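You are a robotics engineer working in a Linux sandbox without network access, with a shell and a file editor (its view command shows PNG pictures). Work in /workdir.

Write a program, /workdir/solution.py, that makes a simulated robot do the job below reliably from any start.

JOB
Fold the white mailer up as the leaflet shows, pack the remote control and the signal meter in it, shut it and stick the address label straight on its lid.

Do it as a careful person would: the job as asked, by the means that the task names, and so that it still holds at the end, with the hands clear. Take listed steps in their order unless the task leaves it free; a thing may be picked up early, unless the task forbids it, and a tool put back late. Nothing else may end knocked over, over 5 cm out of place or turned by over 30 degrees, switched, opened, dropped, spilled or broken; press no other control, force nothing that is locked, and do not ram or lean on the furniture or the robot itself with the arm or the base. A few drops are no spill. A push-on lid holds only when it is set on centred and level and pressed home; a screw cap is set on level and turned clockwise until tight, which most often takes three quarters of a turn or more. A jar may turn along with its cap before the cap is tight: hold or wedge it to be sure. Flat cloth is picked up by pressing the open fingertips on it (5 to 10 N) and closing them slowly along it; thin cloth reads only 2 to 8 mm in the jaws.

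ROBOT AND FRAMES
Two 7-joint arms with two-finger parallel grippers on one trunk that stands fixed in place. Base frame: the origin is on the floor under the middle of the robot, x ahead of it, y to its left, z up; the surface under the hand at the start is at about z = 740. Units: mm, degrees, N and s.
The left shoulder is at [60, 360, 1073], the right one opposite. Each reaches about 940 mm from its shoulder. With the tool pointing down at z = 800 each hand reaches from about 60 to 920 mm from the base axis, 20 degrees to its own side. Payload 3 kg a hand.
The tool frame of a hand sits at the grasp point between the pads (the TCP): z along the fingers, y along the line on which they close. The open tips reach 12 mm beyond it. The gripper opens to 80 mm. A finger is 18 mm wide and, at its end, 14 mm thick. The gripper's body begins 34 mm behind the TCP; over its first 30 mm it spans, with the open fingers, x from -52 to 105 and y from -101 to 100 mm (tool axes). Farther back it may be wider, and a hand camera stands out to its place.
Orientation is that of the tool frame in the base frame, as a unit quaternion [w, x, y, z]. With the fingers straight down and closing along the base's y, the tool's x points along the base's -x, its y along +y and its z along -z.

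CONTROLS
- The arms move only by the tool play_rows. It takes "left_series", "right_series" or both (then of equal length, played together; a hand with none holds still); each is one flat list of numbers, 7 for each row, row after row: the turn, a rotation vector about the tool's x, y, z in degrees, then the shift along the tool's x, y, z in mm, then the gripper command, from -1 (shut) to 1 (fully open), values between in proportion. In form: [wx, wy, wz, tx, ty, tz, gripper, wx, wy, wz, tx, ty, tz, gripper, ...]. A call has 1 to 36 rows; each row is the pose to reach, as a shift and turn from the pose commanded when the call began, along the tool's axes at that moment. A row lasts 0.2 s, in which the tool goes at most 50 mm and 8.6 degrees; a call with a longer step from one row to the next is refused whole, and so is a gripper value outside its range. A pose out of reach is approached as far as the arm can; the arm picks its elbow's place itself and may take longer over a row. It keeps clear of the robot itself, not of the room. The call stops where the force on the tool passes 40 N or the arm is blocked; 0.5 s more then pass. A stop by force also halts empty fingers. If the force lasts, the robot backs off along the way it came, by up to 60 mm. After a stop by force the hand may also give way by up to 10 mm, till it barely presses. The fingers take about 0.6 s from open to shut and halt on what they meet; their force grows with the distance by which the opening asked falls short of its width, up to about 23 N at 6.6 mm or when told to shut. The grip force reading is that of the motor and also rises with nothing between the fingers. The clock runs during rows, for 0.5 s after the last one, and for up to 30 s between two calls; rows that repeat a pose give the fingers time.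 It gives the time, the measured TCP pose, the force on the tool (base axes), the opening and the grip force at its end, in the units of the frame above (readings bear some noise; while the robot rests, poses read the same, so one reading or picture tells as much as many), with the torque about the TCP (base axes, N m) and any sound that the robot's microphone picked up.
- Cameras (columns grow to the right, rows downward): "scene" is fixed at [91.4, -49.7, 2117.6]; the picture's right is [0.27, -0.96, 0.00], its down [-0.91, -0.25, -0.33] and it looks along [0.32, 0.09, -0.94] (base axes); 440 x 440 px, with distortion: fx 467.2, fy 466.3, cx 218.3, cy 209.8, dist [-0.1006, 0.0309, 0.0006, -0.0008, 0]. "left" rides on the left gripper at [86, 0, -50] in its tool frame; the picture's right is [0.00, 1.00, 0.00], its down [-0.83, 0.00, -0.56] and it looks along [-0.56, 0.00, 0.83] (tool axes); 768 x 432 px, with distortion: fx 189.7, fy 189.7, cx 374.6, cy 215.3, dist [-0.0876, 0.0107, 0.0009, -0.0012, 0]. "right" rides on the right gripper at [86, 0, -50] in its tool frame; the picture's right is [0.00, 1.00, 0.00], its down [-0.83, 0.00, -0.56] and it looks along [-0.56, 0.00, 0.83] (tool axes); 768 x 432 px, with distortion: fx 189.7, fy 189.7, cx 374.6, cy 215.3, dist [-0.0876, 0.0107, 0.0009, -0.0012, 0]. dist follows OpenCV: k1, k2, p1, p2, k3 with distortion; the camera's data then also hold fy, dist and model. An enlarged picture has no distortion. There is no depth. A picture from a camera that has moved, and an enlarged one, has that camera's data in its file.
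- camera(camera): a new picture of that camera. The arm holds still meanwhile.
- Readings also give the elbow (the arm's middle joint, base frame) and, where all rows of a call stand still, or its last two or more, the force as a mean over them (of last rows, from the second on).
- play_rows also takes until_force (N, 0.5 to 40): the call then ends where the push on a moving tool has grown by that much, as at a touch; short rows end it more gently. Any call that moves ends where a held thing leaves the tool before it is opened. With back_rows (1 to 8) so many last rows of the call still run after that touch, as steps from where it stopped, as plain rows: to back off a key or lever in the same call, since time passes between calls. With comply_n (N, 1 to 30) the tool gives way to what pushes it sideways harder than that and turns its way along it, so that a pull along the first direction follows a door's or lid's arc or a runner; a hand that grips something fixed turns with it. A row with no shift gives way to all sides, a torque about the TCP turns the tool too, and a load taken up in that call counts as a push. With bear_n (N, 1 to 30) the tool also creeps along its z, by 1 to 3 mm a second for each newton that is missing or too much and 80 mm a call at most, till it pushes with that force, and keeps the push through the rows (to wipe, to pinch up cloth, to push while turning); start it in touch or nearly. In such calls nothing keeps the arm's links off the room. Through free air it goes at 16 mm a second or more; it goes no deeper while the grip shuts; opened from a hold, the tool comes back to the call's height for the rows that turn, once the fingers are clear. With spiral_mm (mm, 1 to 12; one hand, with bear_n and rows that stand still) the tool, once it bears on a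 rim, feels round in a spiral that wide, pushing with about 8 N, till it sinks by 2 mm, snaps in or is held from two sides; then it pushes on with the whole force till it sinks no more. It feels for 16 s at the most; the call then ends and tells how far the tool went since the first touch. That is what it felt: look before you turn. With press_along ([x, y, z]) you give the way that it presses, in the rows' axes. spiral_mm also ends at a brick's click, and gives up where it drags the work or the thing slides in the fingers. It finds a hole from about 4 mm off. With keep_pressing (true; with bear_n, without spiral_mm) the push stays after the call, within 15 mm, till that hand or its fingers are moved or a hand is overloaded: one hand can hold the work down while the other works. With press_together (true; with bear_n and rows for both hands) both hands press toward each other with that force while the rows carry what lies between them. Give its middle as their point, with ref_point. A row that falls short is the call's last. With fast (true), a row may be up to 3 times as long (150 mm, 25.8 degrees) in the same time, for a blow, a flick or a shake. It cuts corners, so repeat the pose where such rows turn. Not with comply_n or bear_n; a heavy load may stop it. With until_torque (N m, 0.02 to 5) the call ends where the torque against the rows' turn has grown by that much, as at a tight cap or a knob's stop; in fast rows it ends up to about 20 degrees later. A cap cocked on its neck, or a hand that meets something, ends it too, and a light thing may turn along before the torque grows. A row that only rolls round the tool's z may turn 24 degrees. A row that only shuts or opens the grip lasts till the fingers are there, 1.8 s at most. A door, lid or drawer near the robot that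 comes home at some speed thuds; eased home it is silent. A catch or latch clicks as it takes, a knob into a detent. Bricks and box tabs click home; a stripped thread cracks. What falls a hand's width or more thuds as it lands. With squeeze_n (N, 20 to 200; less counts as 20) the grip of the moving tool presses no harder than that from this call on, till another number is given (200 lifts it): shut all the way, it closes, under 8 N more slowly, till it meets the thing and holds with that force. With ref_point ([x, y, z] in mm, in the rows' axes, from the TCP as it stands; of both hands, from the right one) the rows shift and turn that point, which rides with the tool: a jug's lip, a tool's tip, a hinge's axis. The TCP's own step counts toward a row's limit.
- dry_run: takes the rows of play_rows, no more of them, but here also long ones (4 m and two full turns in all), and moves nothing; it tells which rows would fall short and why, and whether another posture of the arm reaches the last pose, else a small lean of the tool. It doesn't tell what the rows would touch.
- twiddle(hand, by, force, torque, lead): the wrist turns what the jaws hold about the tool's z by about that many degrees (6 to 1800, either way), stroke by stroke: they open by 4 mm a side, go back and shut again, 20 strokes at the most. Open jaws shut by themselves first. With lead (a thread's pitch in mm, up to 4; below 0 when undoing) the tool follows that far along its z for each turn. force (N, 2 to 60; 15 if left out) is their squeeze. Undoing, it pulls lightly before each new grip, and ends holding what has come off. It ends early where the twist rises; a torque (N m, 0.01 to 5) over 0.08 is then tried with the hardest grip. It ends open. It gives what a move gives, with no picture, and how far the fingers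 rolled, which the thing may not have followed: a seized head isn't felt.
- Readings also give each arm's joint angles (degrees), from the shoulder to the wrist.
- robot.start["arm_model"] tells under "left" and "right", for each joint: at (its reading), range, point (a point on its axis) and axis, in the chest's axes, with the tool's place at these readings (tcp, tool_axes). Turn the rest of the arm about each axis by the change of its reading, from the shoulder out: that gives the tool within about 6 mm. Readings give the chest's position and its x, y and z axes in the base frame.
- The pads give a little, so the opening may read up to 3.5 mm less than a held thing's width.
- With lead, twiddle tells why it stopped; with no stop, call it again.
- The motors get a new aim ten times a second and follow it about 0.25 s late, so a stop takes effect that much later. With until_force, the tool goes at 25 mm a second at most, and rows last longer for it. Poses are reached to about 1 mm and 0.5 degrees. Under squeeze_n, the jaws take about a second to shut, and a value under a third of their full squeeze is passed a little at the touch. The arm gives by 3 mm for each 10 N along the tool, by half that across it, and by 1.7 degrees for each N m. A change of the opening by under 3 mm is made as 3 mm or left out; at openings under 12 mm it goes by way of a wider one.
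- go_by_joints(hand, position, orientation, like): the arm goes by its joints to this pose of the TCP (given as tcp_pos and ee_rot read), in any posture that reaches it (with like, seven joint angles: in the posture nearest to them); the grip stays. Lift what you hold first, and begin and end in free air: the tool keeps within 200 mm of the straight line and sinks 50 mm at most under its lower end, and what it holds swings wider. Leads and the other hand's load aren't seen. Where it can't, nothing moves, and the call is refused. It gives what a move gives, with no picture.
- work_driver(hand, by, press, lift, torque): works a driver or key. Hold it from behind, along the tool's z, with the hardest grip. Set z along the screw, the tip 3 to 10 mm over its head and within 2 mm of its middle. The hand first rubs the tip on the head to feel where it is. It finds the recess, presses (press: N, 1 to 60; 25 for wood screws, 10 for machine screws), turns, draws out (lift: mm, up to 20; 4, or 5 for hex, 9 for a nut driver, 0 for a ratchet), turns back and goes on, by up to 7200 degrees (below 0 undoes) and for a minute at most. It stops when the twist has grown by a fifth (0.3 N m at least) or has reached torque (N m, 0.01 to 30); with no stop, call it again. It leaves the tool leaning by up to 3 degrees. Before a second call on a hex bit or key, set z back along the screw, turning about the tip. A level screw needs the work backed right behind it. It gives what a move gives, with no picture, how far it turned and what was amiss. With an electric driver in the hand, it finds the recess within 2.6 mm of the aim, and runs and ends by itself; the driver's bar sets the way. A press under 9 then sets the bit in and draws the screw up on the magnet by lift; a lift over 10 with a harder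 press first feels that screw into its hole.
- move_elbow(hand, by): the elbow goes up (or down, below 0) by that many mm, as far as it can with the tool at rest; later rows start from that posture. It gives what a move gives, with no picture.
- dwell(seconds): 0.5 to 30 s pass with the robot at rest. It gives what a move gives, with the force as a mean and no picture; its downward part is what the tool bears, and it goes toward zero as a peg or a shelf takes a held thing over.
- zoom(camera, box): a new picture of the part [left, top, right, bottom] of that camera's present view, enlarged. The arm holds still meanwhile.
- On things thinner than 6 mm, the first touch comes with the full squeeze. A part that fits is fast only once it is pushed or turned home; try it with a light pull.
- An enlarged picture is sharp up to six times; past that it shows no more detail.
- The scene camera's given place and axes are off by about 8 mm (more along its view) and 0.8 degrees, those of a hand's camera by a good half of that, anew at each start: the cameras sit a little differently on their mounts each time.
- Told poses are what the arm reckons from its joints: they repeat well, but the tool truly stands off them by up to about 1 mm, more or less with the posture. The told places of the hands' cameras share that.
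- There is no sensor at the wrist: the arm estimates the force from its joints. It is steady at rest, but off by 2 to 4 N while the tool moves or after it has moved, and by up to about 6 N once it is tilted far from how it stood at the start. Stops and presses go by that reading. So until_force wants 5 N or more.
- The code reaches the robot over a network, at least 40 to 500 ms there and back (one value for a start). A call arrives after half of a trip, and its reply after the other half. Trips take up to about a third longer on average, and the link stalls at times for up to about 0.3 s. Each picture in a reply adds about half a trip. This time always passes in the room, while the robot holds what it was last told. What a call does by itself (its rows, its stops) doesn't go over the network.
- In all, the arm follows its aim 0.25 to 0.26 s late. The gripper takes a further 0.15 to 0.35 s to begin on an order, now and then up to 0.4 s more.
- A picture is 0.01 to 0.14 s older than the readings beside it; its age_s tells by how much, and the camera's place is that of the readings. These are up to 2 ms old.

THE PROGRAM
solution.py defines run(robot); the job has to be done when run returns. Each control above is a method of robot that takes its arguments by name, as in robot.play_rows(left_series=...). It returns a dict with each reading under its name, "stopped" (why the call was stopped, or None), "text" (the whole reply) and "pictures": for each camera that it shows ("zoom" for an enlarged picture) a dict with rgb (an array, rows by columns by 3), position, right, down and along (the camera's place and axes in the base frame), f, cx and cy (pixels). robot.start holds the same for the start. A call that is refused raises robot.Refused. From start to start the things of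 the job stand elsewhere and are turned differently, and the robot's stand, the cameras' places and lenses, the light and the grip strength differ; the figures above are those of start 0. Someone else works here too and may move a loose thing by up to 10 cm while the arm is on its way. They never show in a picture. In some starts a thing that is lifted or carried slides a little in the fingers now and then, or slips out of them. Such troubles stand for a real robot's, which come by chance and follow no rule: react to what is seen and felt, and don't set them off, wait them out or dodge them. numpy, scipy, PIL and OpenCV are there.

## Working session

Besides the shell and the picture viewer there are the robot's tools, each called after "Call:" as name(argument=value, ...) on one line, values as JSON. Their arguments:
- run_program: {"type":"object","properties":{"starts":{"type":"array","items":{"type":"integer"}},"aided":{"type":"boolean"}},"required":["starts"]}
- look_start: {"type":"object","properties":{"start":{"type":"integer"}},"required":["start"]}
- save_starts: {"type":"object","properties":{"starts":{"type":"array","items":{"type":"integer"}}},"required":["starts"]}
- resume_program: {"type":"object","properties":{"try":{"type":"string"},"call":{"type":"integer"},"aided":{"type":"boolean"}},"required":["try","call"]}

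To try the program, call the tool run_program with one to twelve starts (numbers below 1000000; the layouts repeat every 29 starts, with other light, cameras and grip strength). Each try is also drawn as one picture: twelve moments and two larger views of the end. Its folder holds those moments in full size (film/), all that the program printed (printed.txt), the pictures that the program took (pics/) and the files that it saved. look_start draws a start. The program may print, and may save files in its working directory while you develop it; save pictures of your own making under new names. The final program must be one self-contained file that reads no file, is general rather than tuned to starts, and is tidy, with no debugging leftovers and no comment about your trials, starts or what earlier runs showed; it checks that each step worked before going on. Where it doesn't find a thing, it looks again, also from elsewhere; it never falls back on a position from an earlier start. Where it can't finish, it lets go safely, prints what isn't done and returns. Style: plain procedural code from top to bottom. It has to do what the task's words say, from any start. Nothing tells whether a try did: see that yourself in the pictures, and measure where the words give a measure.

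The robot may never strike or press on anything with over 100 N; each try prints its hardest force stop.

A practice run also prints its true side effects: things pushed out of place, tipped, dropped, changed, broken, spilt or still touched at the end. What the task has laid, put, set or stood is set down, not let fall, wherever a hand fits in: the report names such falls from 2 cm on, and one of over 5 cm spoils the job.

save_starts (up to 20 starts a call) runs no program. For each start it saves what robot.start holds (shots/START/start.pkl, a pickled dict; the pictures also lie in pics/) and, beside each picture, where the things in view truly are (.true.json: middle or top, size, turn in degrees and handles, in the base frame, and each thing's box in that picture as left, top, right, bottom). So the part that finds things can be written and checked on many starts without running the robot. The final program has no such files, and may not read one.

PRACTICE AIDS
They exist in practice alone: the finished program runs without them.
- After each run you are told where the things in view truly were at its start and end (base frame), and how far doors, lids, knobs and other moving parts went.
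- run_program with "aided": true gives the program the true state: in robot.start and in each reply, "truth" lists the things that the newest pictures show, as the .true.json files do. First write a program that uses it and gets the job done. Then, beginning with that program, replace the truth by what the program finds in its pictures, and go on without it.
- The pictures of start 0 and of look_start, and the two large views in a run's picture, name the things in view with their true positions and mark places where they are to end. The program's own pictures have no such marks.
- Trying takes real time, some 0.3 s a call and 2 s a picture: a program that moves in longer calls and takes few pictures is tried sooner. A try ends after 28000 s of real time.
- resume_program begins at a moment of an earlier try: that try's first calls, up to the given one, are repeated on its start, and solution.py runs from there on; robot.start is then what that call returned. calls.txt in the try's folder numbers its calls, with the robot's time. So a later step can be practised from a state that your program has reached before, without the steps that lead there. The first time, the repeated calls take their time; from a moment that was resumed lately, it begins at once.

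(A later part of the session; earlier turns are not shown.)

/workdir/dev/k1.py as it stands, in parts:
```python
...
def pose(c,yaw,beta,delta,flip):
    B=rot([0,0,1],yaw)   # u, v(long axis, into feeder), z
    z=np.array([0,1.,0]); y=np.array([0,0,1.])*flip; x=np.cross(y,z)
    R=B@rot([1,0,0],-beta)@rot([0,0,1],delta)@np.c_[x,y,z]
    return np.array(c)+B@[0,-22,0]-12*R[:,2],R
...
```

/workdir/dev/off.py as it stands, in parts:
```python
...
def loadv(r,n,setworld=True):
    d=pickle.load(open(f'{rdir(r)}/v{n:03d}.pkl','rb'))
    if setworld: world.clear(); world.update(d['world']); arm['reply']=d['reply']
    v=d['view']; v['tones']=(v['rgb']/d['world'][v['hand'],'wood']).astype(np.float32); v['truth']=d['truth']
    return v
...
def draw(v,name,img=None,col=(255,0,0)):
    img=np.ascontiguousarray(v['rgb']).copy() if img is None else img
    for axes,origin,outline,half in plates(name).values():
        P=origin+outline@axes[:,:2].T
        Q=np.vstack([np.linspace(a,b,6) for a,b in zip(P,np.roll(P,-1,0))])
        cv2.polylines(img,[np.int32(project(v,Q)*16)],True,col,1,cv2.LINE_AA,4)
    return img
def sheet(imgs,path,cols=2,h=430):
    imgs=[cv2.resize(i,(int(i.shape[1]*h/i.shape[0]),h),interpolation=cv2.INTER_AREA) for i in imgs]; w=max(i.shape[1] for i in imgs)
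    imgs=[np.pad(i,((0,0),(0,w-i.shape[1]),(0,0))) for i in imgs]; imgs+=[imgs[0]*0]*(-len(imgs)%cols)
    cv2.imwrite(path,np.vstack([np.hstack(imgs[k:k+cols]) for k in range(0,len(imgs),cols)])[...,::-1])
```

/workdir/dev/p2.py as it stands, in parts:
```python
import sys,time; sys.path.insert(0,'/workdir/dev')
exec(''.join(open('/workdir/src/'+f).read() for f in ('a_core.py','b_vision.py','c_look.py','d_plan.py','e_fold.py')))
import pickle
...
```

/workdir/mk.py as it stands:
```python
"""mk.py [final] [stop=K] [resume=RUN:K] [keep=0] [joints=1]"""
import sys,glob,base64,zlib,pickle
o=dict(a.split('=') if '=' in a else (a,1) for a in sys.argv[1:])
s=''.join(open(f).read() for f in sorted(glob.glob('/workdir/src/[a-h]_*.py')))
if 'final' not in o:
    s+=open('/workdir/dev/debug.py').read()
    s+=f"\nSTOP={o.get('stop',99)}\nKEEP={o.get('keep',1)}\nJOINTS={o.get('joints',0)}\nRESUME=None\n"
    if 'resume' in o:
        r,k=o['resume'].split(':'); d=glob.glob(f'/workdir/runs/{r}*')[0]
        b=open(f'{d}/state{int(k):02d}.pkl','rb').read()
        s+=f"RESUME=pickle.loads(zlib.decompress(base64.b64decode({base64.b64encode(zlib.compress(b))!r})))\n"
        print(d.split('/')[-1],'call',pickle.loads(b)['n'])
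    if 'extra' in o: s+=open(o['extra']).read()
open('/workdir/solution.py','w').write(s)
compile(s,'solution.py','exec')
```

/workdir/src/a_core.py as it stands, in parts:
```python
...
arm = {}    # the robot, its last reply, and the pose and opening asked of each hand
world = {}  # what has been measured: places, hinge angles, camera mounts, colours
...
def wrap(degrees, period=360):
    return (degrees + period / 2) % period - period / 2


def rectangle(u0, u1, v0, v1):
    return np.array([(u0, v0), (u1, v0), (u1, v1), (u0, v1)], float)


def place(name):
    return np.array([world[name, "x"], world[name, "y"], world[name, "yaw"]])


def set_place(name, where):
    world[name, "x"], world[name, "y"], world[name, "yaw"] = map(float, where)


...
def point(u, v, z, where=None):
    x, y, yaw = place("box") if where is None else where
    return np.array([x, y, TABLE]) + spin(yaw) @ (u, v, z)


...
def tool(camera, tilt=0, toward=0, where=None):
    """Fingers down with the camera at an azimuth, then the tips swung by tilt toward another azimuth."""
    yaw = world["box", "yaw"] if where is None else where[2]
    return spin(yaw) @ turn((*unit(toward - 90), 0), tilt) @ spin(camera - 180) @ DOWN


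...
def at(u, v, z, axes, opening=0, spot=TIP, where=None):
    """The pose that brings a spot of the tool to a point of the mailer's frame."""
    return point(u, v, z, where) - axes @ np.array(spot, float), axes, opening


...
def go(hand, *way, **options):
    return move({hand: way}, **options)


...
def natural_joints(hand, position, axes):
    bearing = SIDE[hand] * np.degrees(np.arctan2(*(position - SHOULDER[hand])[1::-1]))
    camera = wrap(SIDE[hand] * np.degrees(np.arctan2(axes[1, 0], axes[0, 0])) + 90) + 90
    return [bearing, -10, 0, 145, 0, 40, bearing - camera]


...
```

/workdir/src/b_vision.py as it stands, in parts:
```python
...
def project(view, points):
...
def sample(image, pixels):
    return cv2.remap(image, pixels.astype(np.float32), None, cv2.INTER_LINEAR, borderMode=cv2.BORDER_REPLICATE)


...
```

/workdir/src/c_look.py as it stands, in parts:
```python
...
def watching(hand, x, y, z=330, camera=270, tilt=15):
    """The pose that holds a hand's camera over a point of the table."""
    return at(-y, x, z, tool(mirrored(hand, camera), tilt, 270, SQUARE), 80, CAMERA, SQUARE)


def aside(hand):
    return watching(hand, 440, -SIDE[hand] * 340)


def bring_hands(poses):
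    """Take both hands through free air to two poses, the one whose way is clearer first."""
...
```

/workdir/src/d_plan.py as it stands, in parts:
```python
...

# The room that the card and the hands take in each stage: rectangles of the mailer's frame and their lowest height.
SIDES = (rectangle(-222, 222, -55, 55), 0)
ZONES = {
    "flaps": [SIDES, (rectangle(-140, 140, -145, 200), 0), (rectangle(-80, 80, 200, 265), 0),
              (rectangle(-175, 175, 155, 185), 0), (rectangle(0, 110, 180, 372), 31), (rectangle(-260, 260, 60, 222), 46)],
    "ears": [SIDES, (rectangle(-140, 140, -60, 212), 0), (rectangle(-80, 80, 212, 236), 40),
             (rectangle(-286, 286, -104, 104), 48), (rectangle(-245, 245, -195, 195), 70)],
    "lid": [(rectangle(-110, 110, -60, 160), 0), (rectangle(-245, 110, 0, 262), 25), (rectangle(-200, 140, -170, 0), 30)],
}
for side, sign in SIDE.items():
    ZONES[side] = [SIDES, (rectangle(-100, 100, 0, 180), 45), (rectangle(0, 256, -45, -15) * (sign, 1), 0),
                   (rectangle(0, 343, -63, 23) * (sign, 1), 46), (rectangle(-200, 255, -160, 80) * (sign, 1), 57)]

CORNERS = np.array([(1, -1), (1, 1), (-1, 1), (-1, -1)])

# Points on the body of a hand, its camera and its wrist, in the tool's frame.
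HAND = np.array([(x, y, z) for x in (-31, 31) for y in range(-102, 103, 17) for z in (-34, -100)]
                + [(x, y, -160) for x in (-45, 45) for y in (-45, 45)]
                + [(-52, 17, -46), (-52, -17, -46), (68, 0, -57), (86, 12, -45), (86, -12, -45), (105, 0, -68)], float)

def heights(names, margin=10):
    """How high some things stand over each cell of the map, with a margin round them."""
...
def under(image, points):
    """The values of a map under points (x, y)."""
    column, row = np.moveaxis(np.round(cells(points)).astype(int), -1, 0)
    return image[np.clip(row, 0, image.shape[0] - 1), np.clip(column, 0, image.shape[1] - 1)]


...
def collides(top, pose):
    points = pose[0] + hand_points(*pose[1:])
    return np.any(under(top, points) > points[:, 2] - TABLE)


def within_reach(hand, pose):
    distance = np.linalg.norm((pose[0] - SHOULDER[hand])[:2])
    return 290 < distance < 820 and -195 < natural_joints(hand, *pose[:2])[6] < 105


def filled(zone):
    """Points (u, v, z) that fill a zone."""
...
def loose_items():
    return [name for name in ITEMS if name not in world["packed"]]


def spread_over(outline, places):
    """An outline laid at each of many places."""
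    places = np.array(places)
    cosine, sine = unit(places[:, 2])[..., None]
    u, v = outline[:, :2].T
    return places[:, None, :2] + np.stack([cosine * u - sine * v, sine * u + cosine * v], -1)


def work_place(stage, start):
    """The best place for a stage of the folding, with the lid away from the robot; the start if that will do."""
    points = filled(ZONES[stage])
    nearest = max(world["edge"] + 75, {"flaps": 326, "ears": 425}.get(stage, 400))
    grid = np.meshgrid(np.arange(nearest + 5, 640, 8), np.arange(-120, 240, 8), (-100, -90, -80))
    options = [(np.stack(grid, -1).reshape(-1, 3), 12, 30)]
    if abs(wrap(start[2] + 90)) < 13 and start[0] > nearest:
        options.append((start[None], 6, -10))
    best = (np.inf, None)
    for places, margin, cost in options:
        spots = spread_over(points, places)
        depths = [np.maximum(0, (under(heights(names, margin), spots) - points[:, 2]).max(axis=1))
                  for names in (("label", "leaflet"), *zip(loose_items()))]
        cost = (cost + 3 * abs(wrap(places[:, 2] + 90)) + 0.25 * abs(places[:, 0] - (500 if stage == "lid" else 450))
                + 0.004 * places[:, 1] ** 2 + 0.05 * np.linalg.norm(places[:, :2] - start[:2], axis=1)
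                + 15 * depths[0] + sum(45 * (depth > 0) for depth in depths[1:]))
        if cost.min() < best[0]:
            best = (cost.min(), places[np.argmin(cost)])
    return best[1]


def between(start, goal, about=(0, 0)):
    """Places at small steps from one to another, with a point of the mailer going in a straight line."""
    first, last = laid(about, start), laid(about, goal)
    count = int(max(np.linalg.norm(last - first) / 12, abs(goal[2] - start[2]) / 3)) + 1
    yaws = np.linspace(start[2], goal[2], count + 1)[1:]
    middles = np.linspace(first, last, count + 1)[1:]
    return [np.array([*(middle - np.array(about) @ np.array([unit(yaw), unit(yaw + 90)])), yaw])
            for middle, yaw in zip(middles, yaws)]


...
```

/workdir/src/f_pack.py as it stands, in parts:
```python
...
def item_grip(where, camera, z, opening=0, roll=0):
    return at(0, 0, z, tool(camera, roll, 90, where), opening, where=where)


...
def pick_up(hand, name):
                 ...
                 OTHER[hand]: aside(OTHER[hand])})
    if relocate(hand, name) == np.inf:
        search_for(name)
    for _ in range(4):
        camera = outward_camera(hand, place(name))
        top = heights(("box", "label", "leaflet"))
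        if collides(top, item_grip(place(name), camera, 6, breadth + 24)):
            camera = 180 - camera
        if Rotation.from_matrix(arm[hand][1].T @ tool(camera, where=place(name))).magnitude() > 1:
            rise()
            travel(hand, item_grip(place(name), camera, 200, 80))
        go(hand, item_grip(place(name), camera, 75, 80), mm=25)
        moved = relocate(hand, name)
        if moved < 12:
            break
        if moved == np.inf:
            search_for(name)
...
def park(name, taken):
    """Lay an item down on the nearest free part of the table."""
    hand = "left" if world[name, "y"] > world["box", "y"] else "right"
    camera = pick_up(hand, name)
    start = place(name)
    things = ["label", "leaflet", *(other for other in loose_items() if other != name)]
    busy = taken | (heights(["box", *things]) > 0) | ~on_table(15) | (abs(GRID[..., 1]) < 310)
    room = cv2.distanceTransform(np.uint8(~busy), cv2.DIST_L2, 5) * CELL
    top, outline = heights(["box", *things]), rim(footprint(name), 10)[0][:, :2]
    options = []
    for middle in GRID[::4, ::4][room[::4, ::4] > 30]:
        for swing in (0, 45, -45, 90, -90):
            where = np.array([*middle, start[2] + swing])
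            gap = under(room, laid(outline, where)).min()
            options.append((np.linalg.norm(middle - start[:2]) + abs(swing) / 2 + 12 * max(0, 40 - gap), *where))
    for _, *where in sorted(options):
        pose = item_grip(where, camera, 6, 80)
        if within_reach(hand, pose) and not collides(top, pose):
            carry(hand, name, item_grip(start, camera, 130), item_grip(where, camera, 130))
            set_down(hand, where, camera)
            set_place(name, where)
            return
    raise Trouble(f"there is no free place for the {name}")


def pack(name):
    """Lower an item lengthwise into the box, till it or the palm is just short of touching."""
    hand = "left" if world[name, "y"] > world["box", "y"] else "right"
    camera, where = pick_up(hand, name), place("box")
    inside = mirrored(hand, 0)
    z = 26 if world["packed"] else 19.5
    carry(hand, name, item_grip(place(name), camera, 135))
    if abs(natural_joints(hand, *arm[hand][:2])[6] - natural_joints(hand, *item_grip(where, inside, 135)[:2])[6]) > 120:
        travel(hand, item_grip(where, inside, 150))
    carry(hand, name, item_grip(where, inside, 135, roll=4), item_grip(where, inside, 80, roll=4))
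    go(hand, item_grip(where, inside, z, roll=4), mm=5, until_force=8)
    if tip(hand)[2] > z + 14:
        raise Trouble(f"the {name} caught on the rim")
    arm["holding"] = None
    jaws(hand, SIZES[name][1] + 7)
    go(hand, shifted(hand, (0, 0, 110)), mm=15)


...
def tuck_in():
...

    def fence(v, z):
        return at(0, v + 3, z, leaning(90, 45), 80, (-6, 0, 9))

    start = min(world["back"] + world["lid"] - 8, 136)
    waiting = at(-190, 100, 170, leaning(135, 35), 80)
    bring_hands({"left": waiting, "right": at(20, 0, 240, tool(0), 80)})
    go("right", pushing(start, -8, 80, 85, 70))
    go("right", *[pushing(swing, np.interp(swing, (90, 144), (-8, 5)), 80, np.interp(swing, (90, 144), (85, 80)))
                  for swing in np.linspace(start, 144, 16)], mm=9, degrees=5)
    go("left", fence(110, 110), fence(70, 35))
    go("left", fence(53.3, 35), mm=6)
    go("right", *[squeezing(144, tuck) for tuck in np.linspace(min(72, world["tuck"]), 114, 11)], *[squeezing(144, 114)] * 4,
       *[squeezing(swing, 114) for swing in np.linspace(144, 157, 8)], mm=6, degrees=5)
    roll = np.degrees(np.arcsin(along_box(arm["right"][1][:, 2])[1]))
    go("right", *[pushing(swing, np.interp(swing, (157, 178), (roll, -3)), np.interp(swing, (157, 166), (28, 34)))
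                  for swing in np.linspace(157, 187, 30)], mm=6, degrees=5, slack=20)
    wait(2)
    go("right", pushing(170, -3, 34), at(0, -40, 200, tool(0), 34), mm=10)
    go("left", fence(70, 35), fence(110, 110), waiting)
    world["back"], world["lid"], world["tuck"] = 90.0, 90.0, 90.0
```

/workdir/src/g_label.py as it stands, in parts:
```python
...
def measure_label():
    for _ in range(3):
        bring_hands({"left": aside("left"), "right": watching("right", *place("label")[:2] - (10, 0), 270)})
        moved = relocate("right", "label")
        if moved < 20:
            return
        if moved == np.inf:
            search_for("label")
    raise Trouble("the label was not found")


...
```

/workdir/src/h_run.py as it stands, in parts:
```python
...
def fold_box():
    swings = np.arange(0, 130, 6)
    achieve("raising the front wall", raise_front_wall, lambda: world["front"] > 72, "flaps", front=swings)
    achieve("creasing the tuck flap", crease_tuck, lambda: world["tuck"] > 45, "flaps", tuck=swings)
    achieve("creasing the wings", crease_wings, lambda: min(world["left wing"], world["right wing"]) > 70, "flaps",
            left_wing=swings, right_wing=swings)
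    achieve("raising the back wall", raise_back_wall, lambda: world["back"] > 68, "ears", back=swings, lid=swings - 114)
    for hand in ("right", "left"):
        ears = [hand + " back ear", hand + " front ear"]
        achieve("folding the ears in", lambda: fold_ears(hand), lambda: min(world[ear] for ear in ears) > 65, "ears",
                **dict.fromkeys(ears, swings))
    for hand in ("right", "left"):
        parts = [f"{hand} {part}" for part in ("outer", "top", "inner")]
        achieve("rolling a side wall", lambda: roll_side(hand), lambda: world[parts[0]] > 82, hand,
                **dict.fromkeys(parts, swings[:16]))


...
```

```bash
cd /workdir && cat > dev/ed.py <<'EOF'
def sub(p,a,b,n=1):
    p='/workdir/src/'+p if '/' not in p else '/workdir/'+p; s=open(p).read(); assert s.count(a)>=1,(p,a); open(p,'w').write(s.replace(a,b) if n==0 else s.replace(a,b,n))
def cut(p,a,b,new):
    p='/workdir/src/'+p if '/' not in p else '/workdir/'+p; s=open(p).read(); i=s.index(a); j=s.index(b,i) if b else len(s); open(p,'w').write(s[:i]+new+s[j:])
EOF
python - <<'EOF'
exec(open('/workdir/dev/ed.py').read())
cut('d_plan.py','# The room that the card','CORNERS =','''# The room that the card and the hands take in each stage: rectangles of the mailer's frame and their lowest height.
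SIDES = (rectangle(-222, 222, -55, 55), 0)
FLAT = [SIDES, (rectangle(-140, 140, -60, 200), 0), (rectangle(-80, 80, 200, 265), 0)]
ROLLING = [SIDES, (rectangle(-100, 100, 0, 180), 45), (rectangle(0, 256, -45, -15), 0),
           (rectangle(0, 343, -63, 23), 46), (rectangle(-200, 255, -160, 80), 57)]
ZONES = {
    "front": FLAT + [(rectangle(-140, 140, -140, 0), 0), (rectangle(-160, 160, -230, 230), 25)],
    "flaps": FLAT + [(rectangle(-175, 175, 155, 185), 0), (rectangle(0, 110, 180, 372), 31),
                     (rectangle(-260, 260, 60, 222), 46)],
    "ears": [SIDES, (rectangle(-140, 140, -60, 212), 0), (rectangle(-80, 80, 212, 236), 40),
             (rectangle(-286, 286, -104, 104), 48), (rectangle(-245, 245, -195, 195), 70)],
    "right": ROLLING,
    "left": [(outline * (-1, 1), z) for outline, z in ROLLING],
    "lid": [(rectangle(-110, 110, -60, 160), 0), (rectangle(-245, 110, 0, 240), 25), (rectangle(-200, 140, -170, 0), 30)],
}
# How near to the robot the mailer may lie in each stage, for the sake of the elbows.
NEAREST = {"front": 380, "flaps": 312, "ears": 420, "right": 400, "left": 400, "lid": 420}

''')
cut('d_plan.py','def work_place','def between','''def crowding(stage, places, margin):
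    """A cost for each of some places: what would be in the way there in a stage, or how it is too near the robot."""
    points = filled(ZONES[stage])
    spots = spread_over(points, places)
    depths = [np.maximum(0, (under(heights(names, margin), spots) - points[:, 2]).max(axis=1))
              for names in (("label", "leaflet"), *zip(loose_items()))]
    nearest = max(world["edge"] + 62, NEAREST[stage] - 6) + margin
    return 15 * depths[0] + sum(20 * (depth > 0) for depth in depths[1:]) + 25 * np.maximum(0, nearest - places[:, 0])


def work_place(stage, start):
    """A place with the lid away from the robot for a stage, and if may be for later ones; the start if that will do."""
    grid = np.meshgrid(np.arange(310, 600, 8), np.arange(-120, 240, 8), (-100, -90, -80))
    places = np.vstack([np.stack(grid, -1).reshape(-1, 3), start])
    cost = (3 * abs(wrap(places[:, 2] + 90)) + 0.25 * abs(places[:, 0] - 450) + 0.003 * (places[:, 1] - 20) ** 2
            + 0.05 * np.linalg.norm(places[:, :2] - start[:2], axis=1))
    cost[:-1] += crowding(stage, places[:-1], 12) + 60
    cost[-1] += crowding(stage, places[-1:], 5)[0] + 100 * max(0, abs(wrap(start[2] + 90)) - 13)
    if np.argmin(cost) == len(cost) - 1:
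        return start
    later = list(ZONES)[list(ZONES).index(stage) + 1:]
    suits = np.cumprod([crowding(name, places[:-1], 12) <= 40 for name in later], axis=0)
    return places[np.argmin(cost[:-1] - 25 * np.sum(suits, axis=0))]


''')
sub('h_run.py','''lambda: world["front"] > 72, "flaps"''','''lambda: world["front"] > 72, "front"''')
sub('f_pack.py','''    go("left", fence(110, 110), fence(70, 35))''','''    go("left", fence(75, 60, -130), fence(70, 35))''')
sub('f_pack.py','''fence(70, 35), fence(110, 110), waiting)''','''fence(70, 35), fence(75, 60, -130), waiting)''')
sub('f_pack.py','''    def fence(v, z):
        return at(0, v + 3, z,''','''    def fence(v, z, u=0):
        return at(u, v + 3, z,''')
sub('f_pack.py','''        if within_reach(hand, pose) and not collides(top, pose):''','''        if within_reach(hand, pose) and wrist_roll(hand, pose) < 130 and not collides(top, pose):''')
sub('f_pack.py','''    if abs(natural_joints(hand, *arm[hand][:2])[6] - natural_joints(hand, *item_grip(where, inside, 135)[:2])[6]) > 120:''','''    if wrist_roll(hand, item_grip(where, inside, 135)) > 120:''')
sub('f_pack.py','''        if Rotation.from_matrix(arm[hand][1].T @ tool(camera, where=place(name))).magnitude() > 1:''','''        if wrist_roll(hand, item_grip(place(name), camera, 75)) > 60:''')
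sub('d_plan.py','''    return 290 < distance < 820 and -195 < natural_joints(hand, *pose[:2])[6] < 105
''','''    return 305 < distance < 820 and -195 < natural_joints(hand, *pose[:2])[6] < 105


def wrist_roll(hand, pose):
    """How far the last joint has to turn from where the hand is to a pose."""
    return abs(natural_joints(hand, *pose[:2])[6] - natural_joints(hand, *arm[hand][:2])[6])
''')
sub('g_label.py','''        bring_hands({"left": aside("left"), "right": watching("right", *place("label")[:2] - (10, 0), 270)})''','''        x, y, _ = place("label")
        bring_hands({"left": aside("left"), "right": watching("right", np.clip(x - 50, 370, 640), y, 270)})''')
EOF
cat > dev/fakeall.sh <<'EOF'
cd /workdir; (python dev/fake.py $(seq 0 14) > /tmp/f1.txt 2>&1 &  python dev/fake.py $(seq 15 28) > /tmp/f2.txt 2>&1; wait); cat /tmp/f1.txt /tmp/f2.txt | grep -v "^The m" | sed 's/\. / /g; s/\.\]/]/g; s/  */ /g; s/ lay_label:arms=[0-9]*//; s/ -90\]/]/g; s/ 270\]/]/g; s/[SD][0-9]*=\[ */[/g'
EOF
bash dev/fakeall.sh
```

```text
0 t=832 park meter=[636 408 -94] [430 48 -100] tuck_in:arms=6 right (45, 0, -1)=2
1 t=875 [398 -24] [318 16] park remote=[ 444 392 -157] [446 16] right (45, 0, -1)=2
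2 t=802 [470 24] right (36, 0, -1)=2
3 t=800 [470 64] right (36, 0, -1)=2
4 t=821 [398 16] [446 16] right (45, 0, -1)=2
5 t=857 [390 16] park meter=[620 392 -18] [446 16] right (38, 15, -1)=2
6 t=874 [411 39 -25] [422 24] [342 24] [446 80] right (36, 0, -1)=2
7 t=828 [496 -21 -24] [430 16] right (45, 0, 1)=2
8 t=878 [438 -16] park meter=[ 364 408 -119] [358 -8] [446 8] right (45, 0, -1)=2
9 t=846 [454 32] [374 40] [446 48] right (45, 0, 1)=2
10 t=799 [486 120] crease_tuck:reachr=16 survey:reachr=8 tuck_in:arms=8 right (36, 0, -1)=2
11 t=824 [470 184 -100] [470 112 -100] tuck_in:arms=19 right (54, 0, -1)=2
12 t=882 park remote=[476 392 21] [419 61 205] [398 32] [438 24] left (45, 0, -1)=2
13 t=1026 park remote=[ 380 504 -128] park meter=[572 520 39] [472 152 158] [438 104] [358 128] [462 216] raise_back_wall:arms=2 [454 96] left (45, 0, -1)=2 lay_label:gor=10
14 t=909 [398 -64] park meter=[556 392 -14] [318 -8] park remote=[380 392 159] [446 16] right (41, -30, 1)=2
15 t=914 park meter=[556 392 -10] park remote=[380 376 176] [430 16] [350 16] [454 24] left (45, 0, -1)=2
16 t=779 swing_lid:reachr=10 survey:reachr=52 right (38, -15, -1)=2 lay_label:gol=11 lay_label:reachr=19
17 t=797 [430 16] right (36, 0, -1)=2
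18 t=845 [406 24] [334 16] [438 16] right (45, 0, -1)=2
19 t=906 [414 -40] park remote=[508 376 182] [358 -24] park meter=[364 408 62] [446 16] right (45, 0, -1)=2
20 t=935 park remote=[ 412 456 -159] [411 69 -25] [422 40] [326 96] [438 120] right (45, 0, 1)=2
21 t=803 [454 24] right (45, 0, -1)=2
22 t=877 park meter=[460 392] [438 8] [350 16] [446 32] right (45, 0, -1)=2
23 t=925 park meter=[604 408 104] [432 65 -25] [438 80] [350 112] [438 168 -100] raise_back_wall:reachl=4 raise_back_wall:arms=4 [446 80] left (54, 0, -1)=3 survey:reachl=6
24 t=828 [493 150 204] [438 96] right (45, 0, 1)=2
25 t=880 park remote=[332 504] [414 32] [334 24] [446 64] right (54, 0, -1)=2
26 t=906 [411 1 205] [390 -8] [318 16] park meter=[476 392 -35] [430 56 280] left (45, 0, 1)=2
27 t=849 [444 65 205] [398 24] [446 24] right (36, 0, -1)=2
28 t=829 [458 80 206] [430 24 260] roll_side:reachr=20 survey:reachr=55 tuck_in:arms=4 right (36, 0, -1)=2
```

```bash
cd /workdir && python mk.py
```

```text
(no output)
```

Call:
run_program(starts=[17], aided=true)

```text
start 17: the program ran to its end; ended at 708 s after 337 calls; force stops 1, the hardest at 40 N; side effects: none; picture: runs/078_start17/film.png
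truly, at the start (base frame, mm): white mailer middle [493.0, 10.0, 741.0], turned -48.0 degrees; remote control middle [548.0, 282.0, 748.0], turned 178.0 degrees; white mailer inside top [495.0, 12.0, 743.0], turned -48.0 degrees; signal meter middle [491.0, 427.0, 748.0], turned 17.0 degrees; address label middle [665.0, -408.0, 815.0], turned -82.0 degrees; white mailer left lid wing middle [540.0, 196.0, 741.0], turned to 0.0 degrees (shut 90.0, open 0.0); white mailer tuck flap middle [667.0, 169.0, 741.0], turned to -0.0 degrees (shut 90.0, open 0.0); white mailer right front ear middle [511.0, -129.0, 741.0], turned to -0.0 degrees (shut 90.0, open 0.0); white mailer lid middle [611.0, 118.0, 741.0], turned to -0.0 degrees (shut 90.0, open 0.0); white mailer right inner wall middle [620.0, -131.0, 741.0], turned to -0.0 degrees (shut 90.0, open 0.0); white mailer right wall top middle [599.0, -108.0, 741.0], turned to -0.0 degrees (shut 90.0, open 0.0); white mailer right outer wall middle [577.0, -83.0, 741.0], turned to -0.0 degrees (shut 90.0, open 0.0); white mailer left back ear middle [474.0, 148.0, 741.0], turned to 0.0 degrees (shut 90.0, open 0.0); white mailer back wall middle [553.0, 64.0, 741.0], turned to -0.0 degrees (shut 90.0, open 0.0); white mailer front wall middle [433.0, -45.0, 741.0], turned to 0.0 degrees (shut 90.0, open 0.0); white mailer right back ear middle [629.0, -22.0, 741.0], turned to 0.0 degrees (shut 90.0, open 0.0)
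truly, at the end (base frame, mm): white mailer middle [385.0, -2.0, 741.0], turned -76.0 degrees; remote control middle [548.0, 282.0, 748.0], turned 178.0 degrees; white mailer inside top [389.0, -1.0, 743.0], turned -76.0 degrees; signal meter middle [390.0, -4.0, 751.0], turned 105.0 degrees; address label middle [665.0, -408.0, 815.0], turned -82.0 degrees; leaflet middle [902.0, -7.0, 873.0], turned -89.0 degrees; white mailer tuck flap middle [460.0, 17.0, 912.0], turned to 62.3 degrees (shut 90.0, open 0.0); white mailer right lid wing middle [457.0, -71.0, 855.0], turned to 89.5 degrees (shut 90.0, open 0.0); white mailer lid middle [455.0, 15.0, 846.0], turned to -25.6 degrees (shut 90.0, open 0.0); white mailer left lid wing middle [415.0, 93.0, 855.0], turned to 88.6 degrees (shut 90.0, open 0.0); white mailer back wall middle [435.0, 10.0, 771.0], turned to 90.8 degrees (shut 90.0, open 0.0); white mailer right wall top middle [408.0, -92.0, 801.0], turned to 87.7 degrees (shut 90.0, open 0.0); white mailer right inner wall middle [408.0, -89.0, 772.0], turned to 91.6 degrees (shut 90.0, open 0.0); white mailer right outer wall middle [409.0, -95.0, 771.0], turned to 89.5 degrees (shut 90.0, open 0.0); white mailer right front ear middle [380.0, -99.0, 770.0], turned to 89.4 degrees (shut 90.0, open 0.0); white mailer left back ear middle [390.0, 94.0, 769.0], turned to 89.5 degrees (shut 90.0, open 0.0)
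truly, parts that move: white mailer left lid wing turns from 90 (shut) to 0 (open) degrees: 0 at the start, 0 to 151 on the way, 88.6 at the end; white mailer tuck flap turns from 90 (shut) to 0 (open) degrees: -0 at the start, -0 to 111.4 on the way, 62.3 at the end; white mailer right front ear turns from 90 (shut) to 0 (open) degrees: -0 at the start, -32.6 to 143.9 on the way, 89.4 at the end; white mailer lid turns from 90 (shut) to 0 (open) degrees: -0 at the start, -140 to 6.5 on the way, -25.6 at the end; white mailer right inner wall turns from 90 (shut) to 0 (open) degrees: -0 at the start, -0 to 113.8 on the way, 91.6 at the end; white mailer right wall top turns from 90 (shut) to 0 (open) degrees: -0 at the start, -0.4 to 87.8 on the way, 87.7 at the end; white mailer right outer wall turns from 90 (shut) to 0 (open) degrees: -0 at the start, -0.8 to 90.4 on the way, 89.5 at the end; white mailer left back ear turns from 90 (shut) to 0 (open) degrees: 0 at the start, -39.4 to 148.1 on the way, 89.5 at the end
Trouble: a move was stopped: stopped in row 6 (left hand): the force on the tool passed its limit at 40 N (the readings are from after the stop); the commanded pose is now the measured one
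Trouble: the right hand fell short of its aim
Trouble: the left hand fell short of its aim
Not done: shutting it, labelling it
step 11 calls 337 t 707.8
```

```bash
cd /workdir; grep -h "==\|###\|TROUB\|REFUS\|STOP" runs/078*/log.txt | grep -v "== find" | cut -c1-330
```

```text
[18 20s] == calibrate cpu 1.9 [492.8  10.2 -48. ] box err uv[-0.3 -0. ] yaw 0.0 (age 0) mounts [ 2.4 -1.1 -5.3  0.4 -0.7  0.3  2.5  4.4 -4.8 -0.1 -0.   0.2]
[18 20s] == survey cpu 9.9 edge 340.0 ends (np.float64(-624.0), np.float64(568.0)) leaflet [804. -16. -90.] box [492.8  10.2 -48. ] box err uv[-0.3 -0. ] yaw 0.0 (age 0); remote [ 792. -508.  -85.] remote err uv[-271.4  781. ] yaw -83.0 (age 0); meter [492. 424.  20.] meter err uv[ 0.1 -3.2] yaw 3.0 (age 0); label [ 664. -408.  
[18 20s] #### step 1 raising the front wall
[18 20s] == work_place cpu 1.5 front [492.8  10.2 -48. ] -> [438.  16. -90.]
[32 49s] == look cpu 0.4 [440.8  17.4 -89.8] share 0.96 box err uv[-0.4  0.8] yaw 0.2 (age 0) 
[32 49s] == work_place cpu 0.4 front [440.8  17.4 -89.8] -> [440.8  17.4 -89.8]
[61 109s] == look cpu 0.4 [437.1  18.2 -89.5] share 0.92 box err uv[-0.2  0.1] yaw -0.5 (age 0) front=90 lfe=-13 rfe=-13
[61 109s] #### step 2 creasing the tuck flap
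[61 109s] == work_place cpu 0.3 flaps [437.1  18.2 -89.5] -> [437.1  18.2 -89.5]
[84 161s] == look cpu 0.4 [436.3  19.2 -89.7] share 0.94 box err uv[-1.2  0.3] yaw 0.3 (age 0) front=90 tuck=68/64 lfe=-13 rfe=-13
[84 161s] #### step 3 creasing the wings
[84 161s] == work_place cpu 0.3 flaps [436.3  19.2 -89.7] -> [436.3  19.2 -89.7]
[101 196s] == look cpu 0.5 [436.5  19.1 -90.1] share 0.92 box err uv[-1.1  0.5] yaw -0.1 (age 0) front=90 tuck=67/64 lw=92/89 lfe=-14 rw=93/90 rfe=-13
[101 196s] #### step 4 raising the back wall
[101 196s] == work_place cpu 0.5 ears [436.5  19.1 -90.1] -> [436.5  19.1 -90.1]
[125 245s] == look cpu 0.5 [435.4  19.5 -90.2] share 0.87 box err uv[-0.5  0.4] yaw -0.2 (age 0) front=84 back=80/81 lid=-79/-80 tuck=68/64 lw=91/89 lfe=-14 lbe=1/-19 rw=92/90 rfe=-13 rbe=-0/-19
[125 245s] #### step 5 folding the ears in
[125 245s] == work_place cpu 0.5 ears [435.4  19.5 -90.2] -> [435.4  19.5 -90.2]
[152 319s] == look cpu 0.5 [434.5  20.1 -90.1] share 0.90 box err uv[-0.1  0.5] yaw -0.1 (age 0) front=90 back=80/81 lid=-79/-79 tuck=68/64 lw=91/89 lfe=-14 lbe=0/-19 rw=93/90 rfe=109/85 rbe=106/88
[152 319s] #### step 6 folding the ears in
[152 319s] == work_place cpu 0.5 ears [434.5  20.1 -90.1] -> [434.5  20.1 -90.1]
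[179 392s] == look cpu 0.5 [433.2  19.2 -90.3] share 0.94 box err uv[-0.2  0.2] yaw -0.3 (age 0) front=90 back=80/81 lid=-79/-79 tuck=68/64 lw=91/89 lfe=98/85 lbe=106/88 rw=92/90 rfe=108/85 rbe=106/88
[179 392s] #### step 7 rolling a side wall
[179 392s] == work_place cpu 0.3 right [433.2  19.2 -90.3] -> [433.2  19.2 -90.3]
[213 470s] == look cpu 0.5 [431.   20.7 -90.6] share 0.93 box err uv[-1.7  0. ] yaw -0.6 (age 0) front=93 back=87/88 lid=-78/-79 tuck=67/64 lw=92/89 lfe=98 lbe=106/88 rw=92/90 rfe=108/89 rbe=106/89 ro=90/90 rt=100/88 ri=94/92
[213 470s] #### step 8 rolling a side wall
[213 470s] == work_place cpu 0.3 left [431.   20.7 -90.6] -> [431.   20.7 -90.6]
[221 486s] play roll_side:1176>pry_up:1034 | l [-235.3  -30.8    0.6] F[-1.8 -0.5  1.1] w9.9  STOP stopped in row 6 (left hand): the force on the tool passed its limit at 40 N (the readings
[221 486s] TROUBLE a move was stopped: stopped in row 6 (left hand): the force on the tool passed its limit at 40 N (the readings are from after the stop); the commanded pose is now the measured one  achieve:1627 <lambda>:1649 roll_side:1176 pry_up:1034 go:167 move:159
[228 497s] == look cpu 0.5 [430.1  14.2 -90.7] share 0.92 box err uv[-2.2 -0.9] yaw -0.7 (age 0) front=94 back=87/88 lid=-79/-80 tuck=68/64 lw=92/89 lfe=98 lbe=106/88 rw=92/90 rfe=108/89 rbe=106/89 ro=90/90 rt=100/88 ri=95/92
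[228 497s] == work_place cpu 0.3 left [430.1  14.2 -90.7] -> [430.1  14.2 -90.7]
[262 575s] == look cpu 0.4 [429.5  12.6 -90.9] share 0.97 box err uv[-0.6  0.5] yaw 0.1 (age 0) front=93 back=89 lid=-80/-80 tuck=68/64 lw=91/89 lfe=98 lbe=106/89 lo=90/90 lt=82/91 li=90/88 rw=92/90 rfe=108 rbe=106/89 ro=91/90 rt=96/88 ri=92
[262 575s] #### step 9 packing the remote
[266 583s] == relocate cpu 0.7 remote moved inf [ 792. -508.  -85.] remote err uv[-271.4  781. ] yaw -83.0 (age 0)
[272 595s] TROUBLE the right hand fell short of its aim  achieve:1627 <lambda>:1655 pack:1314 pick_up:1242 go:167 move:162
[280 603s] == look cpu 0.3 [429.5  12.9 -90.9] share 0.99 box err uv[-0.9  0.5] yaw 0.1 (age 0) front=92 back=89 lid=-80/-80 tuck=68/64 lw=91/89 lfe=98 lbe=106/89 lo=90/90 lt=82/91 li=90/88 rw=92/90 rfe=108 rbe=106/89 ro=90/90 rt=96/88 ri=92
[282 603s] == lies_inside cpu 0.1 True
[282 603s] #### step 10 packing the meter
[287 613s] == relocate cpu 0.7 meter moved 6.2 [493.2 426.8  16.8] meter err uv[ 2.  -0.8] yaw -0.2 (age 0)
[290 616s] == relocate cpu 0.7 meter moved 2.2 [495.  426.2  17.1] meter err uv[ 3.6 -1.9] yaw 0.1 (age 0)
[306 643s] == look cpu 0.4 [425.9  13.2 -90.9] share 0.97 box err uv[-0.3  0.9] yaw 0.1 (age 0) front=92 back=88 lid=-79/-80 tuck=68/64 lw=91/89 lfe=98 lbe=106/89 lo=90/90 lt=82/91 li=90/88 rw=92/90 rfe=108 rbe=106/89 ro=90/90 rt=95/88 ri=92
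[308 643s] == lies_inside cpu 0.1 True
[308 643s] #### step 11 swinging the lid up
[308 643s] == work_place cpu 0.1 lid [425.9  13.2 -90.9] -> [425.9  13.2 -90.9]
[335 706s] TROUBLE the left hand fell short of its aim  run:1680 shut_box:1661 achieve:1830 achieve:1630 wrapped:1780 look:665 move:162
```

```bash
cd /workdir; grep "== find" runs/078*/log.txt | cut -c1-120; sed -n '/#### step 8/,/^\[228/p' runs/078*/log.txt | cut -c1-200 | head -14; sed -n '/#### step 11/,$p' runs/078*/log.txt | cut -c1-200
```

```text
[3 1s] == find cpu 1.0 box True 0.83 [488.  12. -50.]
[3 1s] == find cpu 0.7 leaflet True 0.97 [800. -12. -88.]
[3 1s] == find cpu 1.2 label True 1.49 [ 652. -380.  -75.]
[3 1s] == find cpu 0.7 remote True 0.54 [ 776. -472.  -80.]
[3 1s] == find cpu 0.8 meter True 0.48 [488. 424.  20.]
[18 20s] == find cpu 0.7 leaflet True 0.98 [804. -16. -90.]
[18 20s] == find cpu 1.3 label True 1.91 [ 664. -408.  -80.]
[18 20s] == find cpu 0.7 remote True 0.52 [ 792. -508.  -85.]
[18 20s] == find cpu 0.7 meter True 0.54 [492. 424.  20.]
[266 583s] == find cpu 0.7 remote False 0.28 
[271 589s] == find cpu 0.7 remote True 0.58 [540. 280.   0.]
[286 613s] == find cpu 0.7 meter True 0.54 [492. 428.  15.]
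[289 616s] == find cpu 0.7 meter True 0.55 [496. 428.  15.]
[329 697s] == find cpu 0.9 box False 0.27 
[334 702s] == find cpu 0.9 box True 0.53 [844. 148.   5.]
[213 470s] #### step 8 rolling a side wall
[213 470s] == work_place cpu 0.3 left [431.   20.7 -90.6] -> [431.   20.7 -90.6]
[214 473s] go_b roll_side:1171>bring_hands:637 | l [-238.8  -30.1  160. ] F[-0.5 -0.3  1.2] w80.1 q[  1 -16  17 163   9  32   9]  
[215 476s] go_b roll_side:1171>bring_hands:641 | r [ 64.  -52.8 159.9] F[ 0.6  0.1 -1.7] w80.1 q[ 58  -4 -13 154  35  20 -76]  
[216 478s] play roll_side:1171>bring_hands:642 | l [-238.7  -30.   159.8] F[-1.4 -1.4  0.9] w0.0 | r [ 63.9 -53.  159.9] F[ 0.6 -0.1 -1.6] w36.0  
[217 480s] play roll_side:1172 | r [ 64.5 -53.1  74.7] F[-0.4 -1.7  0.5] w36.0  
[218 481s] play roll_side:1173 | r [ 64.  -53.4  38. ] F[ 0.8 -1.6  0.5] w36.0  
[219 483s] play roll_side:1174>pinch_card:958 | r [ 64.1 -53.2  37.9] F[ 0.6 -1.3  0.6] w3.0  
[220 484s] play roll_side:1176>pry_up:1033 | l [-235.   -30.6   40.5] F[-0.3 -0.3  1.3] w0.0  
[221 486s] play roll_side:1176>pry_up:1034 | l [-235.3  -30.8    0.6] F[-1.8 -0.5  1.1] w9.9  STOP stopped in row 6 (left hand): the force on the tool passed its limit at 40 N (the readings
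[221 486s] TROUBLE a move was stopped: stopped in row 6 (left hand): the force on the tool passed its limit at 40 N (the readings are from after the stop); the commanded pose is now the measured one  
[222 487s] play recover:1813>recover:1612 | l [-234.7  -30.6    2.1] F[-1.4 -1.   0.4] w19.8 | r [ 64.2 -53.2  39.7] F[ 0.4  0.5 -0.9] w12.9  
[223 490s] play recover:1813>recover:1613 | l [-234.9  -31.   188.2] F[-0.2 -0.  -0.6] w19.8 | r [ 64.4 -53.4 188.8] F[ 0.9 -0.4 -1.5] w12.9  
[224 493s] go_b look:654>bring_hands:637 | r [ 76.9  89.3 247.7] F[-0.5 -0.2 -1.7] w12.9 q[ 30  12   1 111   8  70  27]  
[308 643s] #### step 11 swinging the lid up
[308 643s] == work_place cpu 0.1 lid [425.9  13.2 -90.9] -> [425.9  13.2 -90.9]
[309 648s] go_b swing_lid:1354>bring_hands:637 | l [-190.   120.3  170.3] F[ 1.4 -1.2  1.4] w80.1 q[ -16    8   28  136   43   39 -114]  
[310 651s] go_b swing_lid:1354>bring_hands:641 | r [ -0.3 -51.5 170.5] F[ 1.2  2.  -0.1] w80.1 q[ 77   1 -25 146 -56  27 102]  
[311 653s] play swing_lid:1354>bring_hands:642 | l [-190.   120.2  170.3] F[ 0.7 -1.1  1.1] w0.0 | r [ -0.4 -51.6 170. ] F[ 0.6  0.6 -0.4] w60.0  
[312 655s] play swing_lid:1355 | l [-109.6  155.3   55.4] F[ 0.5 -0.1  2.5] w0.0 | r [  0.  -51.4  80.4] F[ 0.   0.  -1.8] w60.0  
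[313 657s] play swing_lid:1356 | r [ -0.2 -50.8  62.3] F[2.9 0.6 8.2] w59.7  
[314 659s] play swing_lid:1357>bear:187 | r [ -0.3 -50.9  62. ] F[ 3.1  0.4 17.9] w59.7  
[315 665s] play swing_lid:1358 | l [-68.7  53.9 129.1] F[1.9 1.7 3.2] w0.0  
[316 668s] dwel swing_lid:1359 | l [-69.2  54.2 129.1] F[1.4 1.5 2.9] w0.0 q[ -24   20   45  140   83   40 -148] | r [ -0.1 -51.8  61.9] F[ 3.7 -0.8 18.1] w60.0 q[ 92  24 -42 142 -63   8 119]  
[317 670s] play swing_lid:1360>lift_off:192 | r [  0.7 -51.2  65.8] F[ 1.3  0.3 -0.2] w60.0  
[318 672s] play swing_lid:1361 | r [  25.1 -124.8  100.4] F[-0.6  1.1  0.1] w0.0  
[319 675s] play swing_lid:1362 | l [-69.   12.9 100.2] F[0.7 0.6 3.9] w0.0  
[320 680s] dwel swing_lid:1363 | l [-69.   13.1 100.3] F[0.7 0.6 4. ] w0.0 q[ -24   21   46  145   90   39 -157] | r [  25.  -124.7  100.4] F[-0.1  1.4  0. ] w0.0 q[130  15 -72 154 -57  12 117]  
[321 685s] play swing_lid:1364 | l [-200.1   59.7  199.3] F[ 1.4 -0.1  1.3] w0.0  
[322 686s] play bring_hands:633>rise:619 | r [  24.3 -124.9  146.7] F[ 0.8 -1.  -1.2] w0.0  
[323 691s] go_b look:654>bring_hands:637 | r [134.9  35.  247.8] F[ 0.  -0.3 -2. ] w0.0 q[ 51  -1 -23 129   7  66  24]  
[324 695s] go_b look:654>bring_hands:641 | l [-135.7   30.9  247.6] F[-1.3 -1.9  0.6] w0.0 q[ 20  -3   5 132   8  66  21]  
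[325 697s] play look:654>bring_hands:642 | l [-135.6   30.7  247.7] F[-1.4 -1.8  0.7] w80.1 | r [134.8  34.9 247.8] F[ 0.3 -0.4 -2. ] w80.1  
[326 697s] zoom look:666>close_view:592 {'camera': 'left', 'box': [134, 103, 389, 257]}
[327 697s] zoom look:666>close_view:592 {'camera': 'right', 'box': [360, 103, 615, 258]}
[328 697s] camera look:663>wide_view:333 {'camera': 'left'}
[329 697s] camera look:663>wide_view:333 {'camera': 'right'}
[329 697s] == find cpu 0.9 box False 0.27 
[330 700s] go_b look:662>bring_hands:637 | l [-135.7   30.7  338.3] F[-0.7 -0.1 -0.5] w80.1 q[ 37  -9 -12 124   5  78  25]  
[331 701s] go_b look:662>bring_hands:641 | r [134.6  35.2 338.3] F[-1.  -0.7 -1.7] w80.1 q[ 38  -7 -10 122   6  78  26]  
[332 702s] play look:662>bring_hands:642 | l [-135.5   31.   337.9] F[-2.5 -0.5  0.8] w80.1 | r [134.8  35.5 337.7] F[-0.7 -1.9 -0.3] w80.1  
[333 702s] camera look:663>wide_view:333 {'camera': 'left'}
[334 702s] camera look:663>wide_view:333 {'camera': 'right'}
[334 702s] == find cpu 0.9 box True 0.53 [844. 148.   5.]
[335 706s] play look:665 | l [-98.3  99.6 277.4] F[-0.   1.   0.9] w80.1 | r [-143.5 -174.6  281.6] F[ 0.3  0.8 -0.3] w80.1  
[335 706s] TROUBLE the left hand fell short of its aim  run:1680 shut_box:1661 achieve:1830 achieve:1630 wrapped:1780 look:665 move:162
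[336 707s] play recover:1813>recover:1612 | l [-98.3  99.6 279.7] F[ 0.5  0.6 -0.3] w80.1 | r [-144.  -175.   283.8] F[-0.4  0.2 -0.5] w80.1  
[337 708s] play recover:1813>recover:1613 | l [-98.3  99.6 279.7] F[ 0.3  0.6 -0.2] w80.1 | r [-144.  -175.   283.8] F[-0.4  0.1 -0.5] w80.1  
[337 708s] END cpu 27.959837242
```

View /workdir/runs/078_start17/film.png

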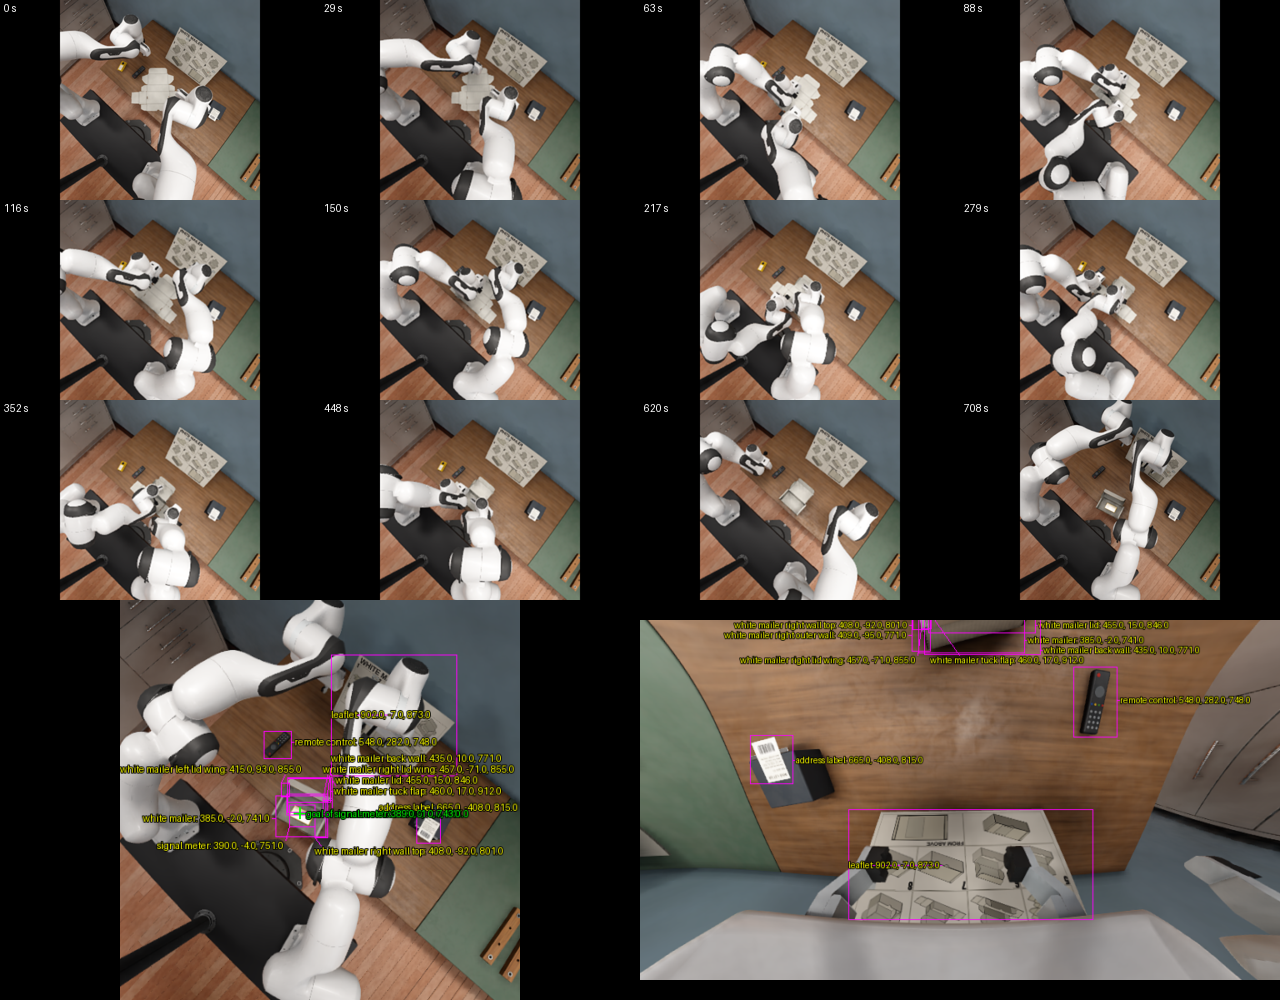

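```bash
cd /workdir && cat > /tmp/t1.py <<'EOF'
exec(open('/workdir/dev/off.py').read())
I=[]
for n in (2,3): I.append(loadv('078',n)['rgb'])
for n in (281,307,289,326):
    v=loadv('078',n); I.append(draw(v,'box') if n==326 else v['rgb'])
sheet(I,'/tmp/a.png',2,330)
v=loadv('078',2); set_place('remote',(548,282,178)); P=point(0,0,16,place('remote'))+np.array([(x,y,0) for x in (-50,-25,0,25,50) for y in (-12,0,12)])
for n in (2,3):
    v=loadv('078',n); print(np.median(sample(v['tones'],project(v,P[None]))[0],0), v['tones'].shape)
EOF
python /tmp/t1.py
```

```text
[0.4 0.5 0.8] (432, 768, 3)
[0.5 0.7 0.7] (432, 768, 3)
```

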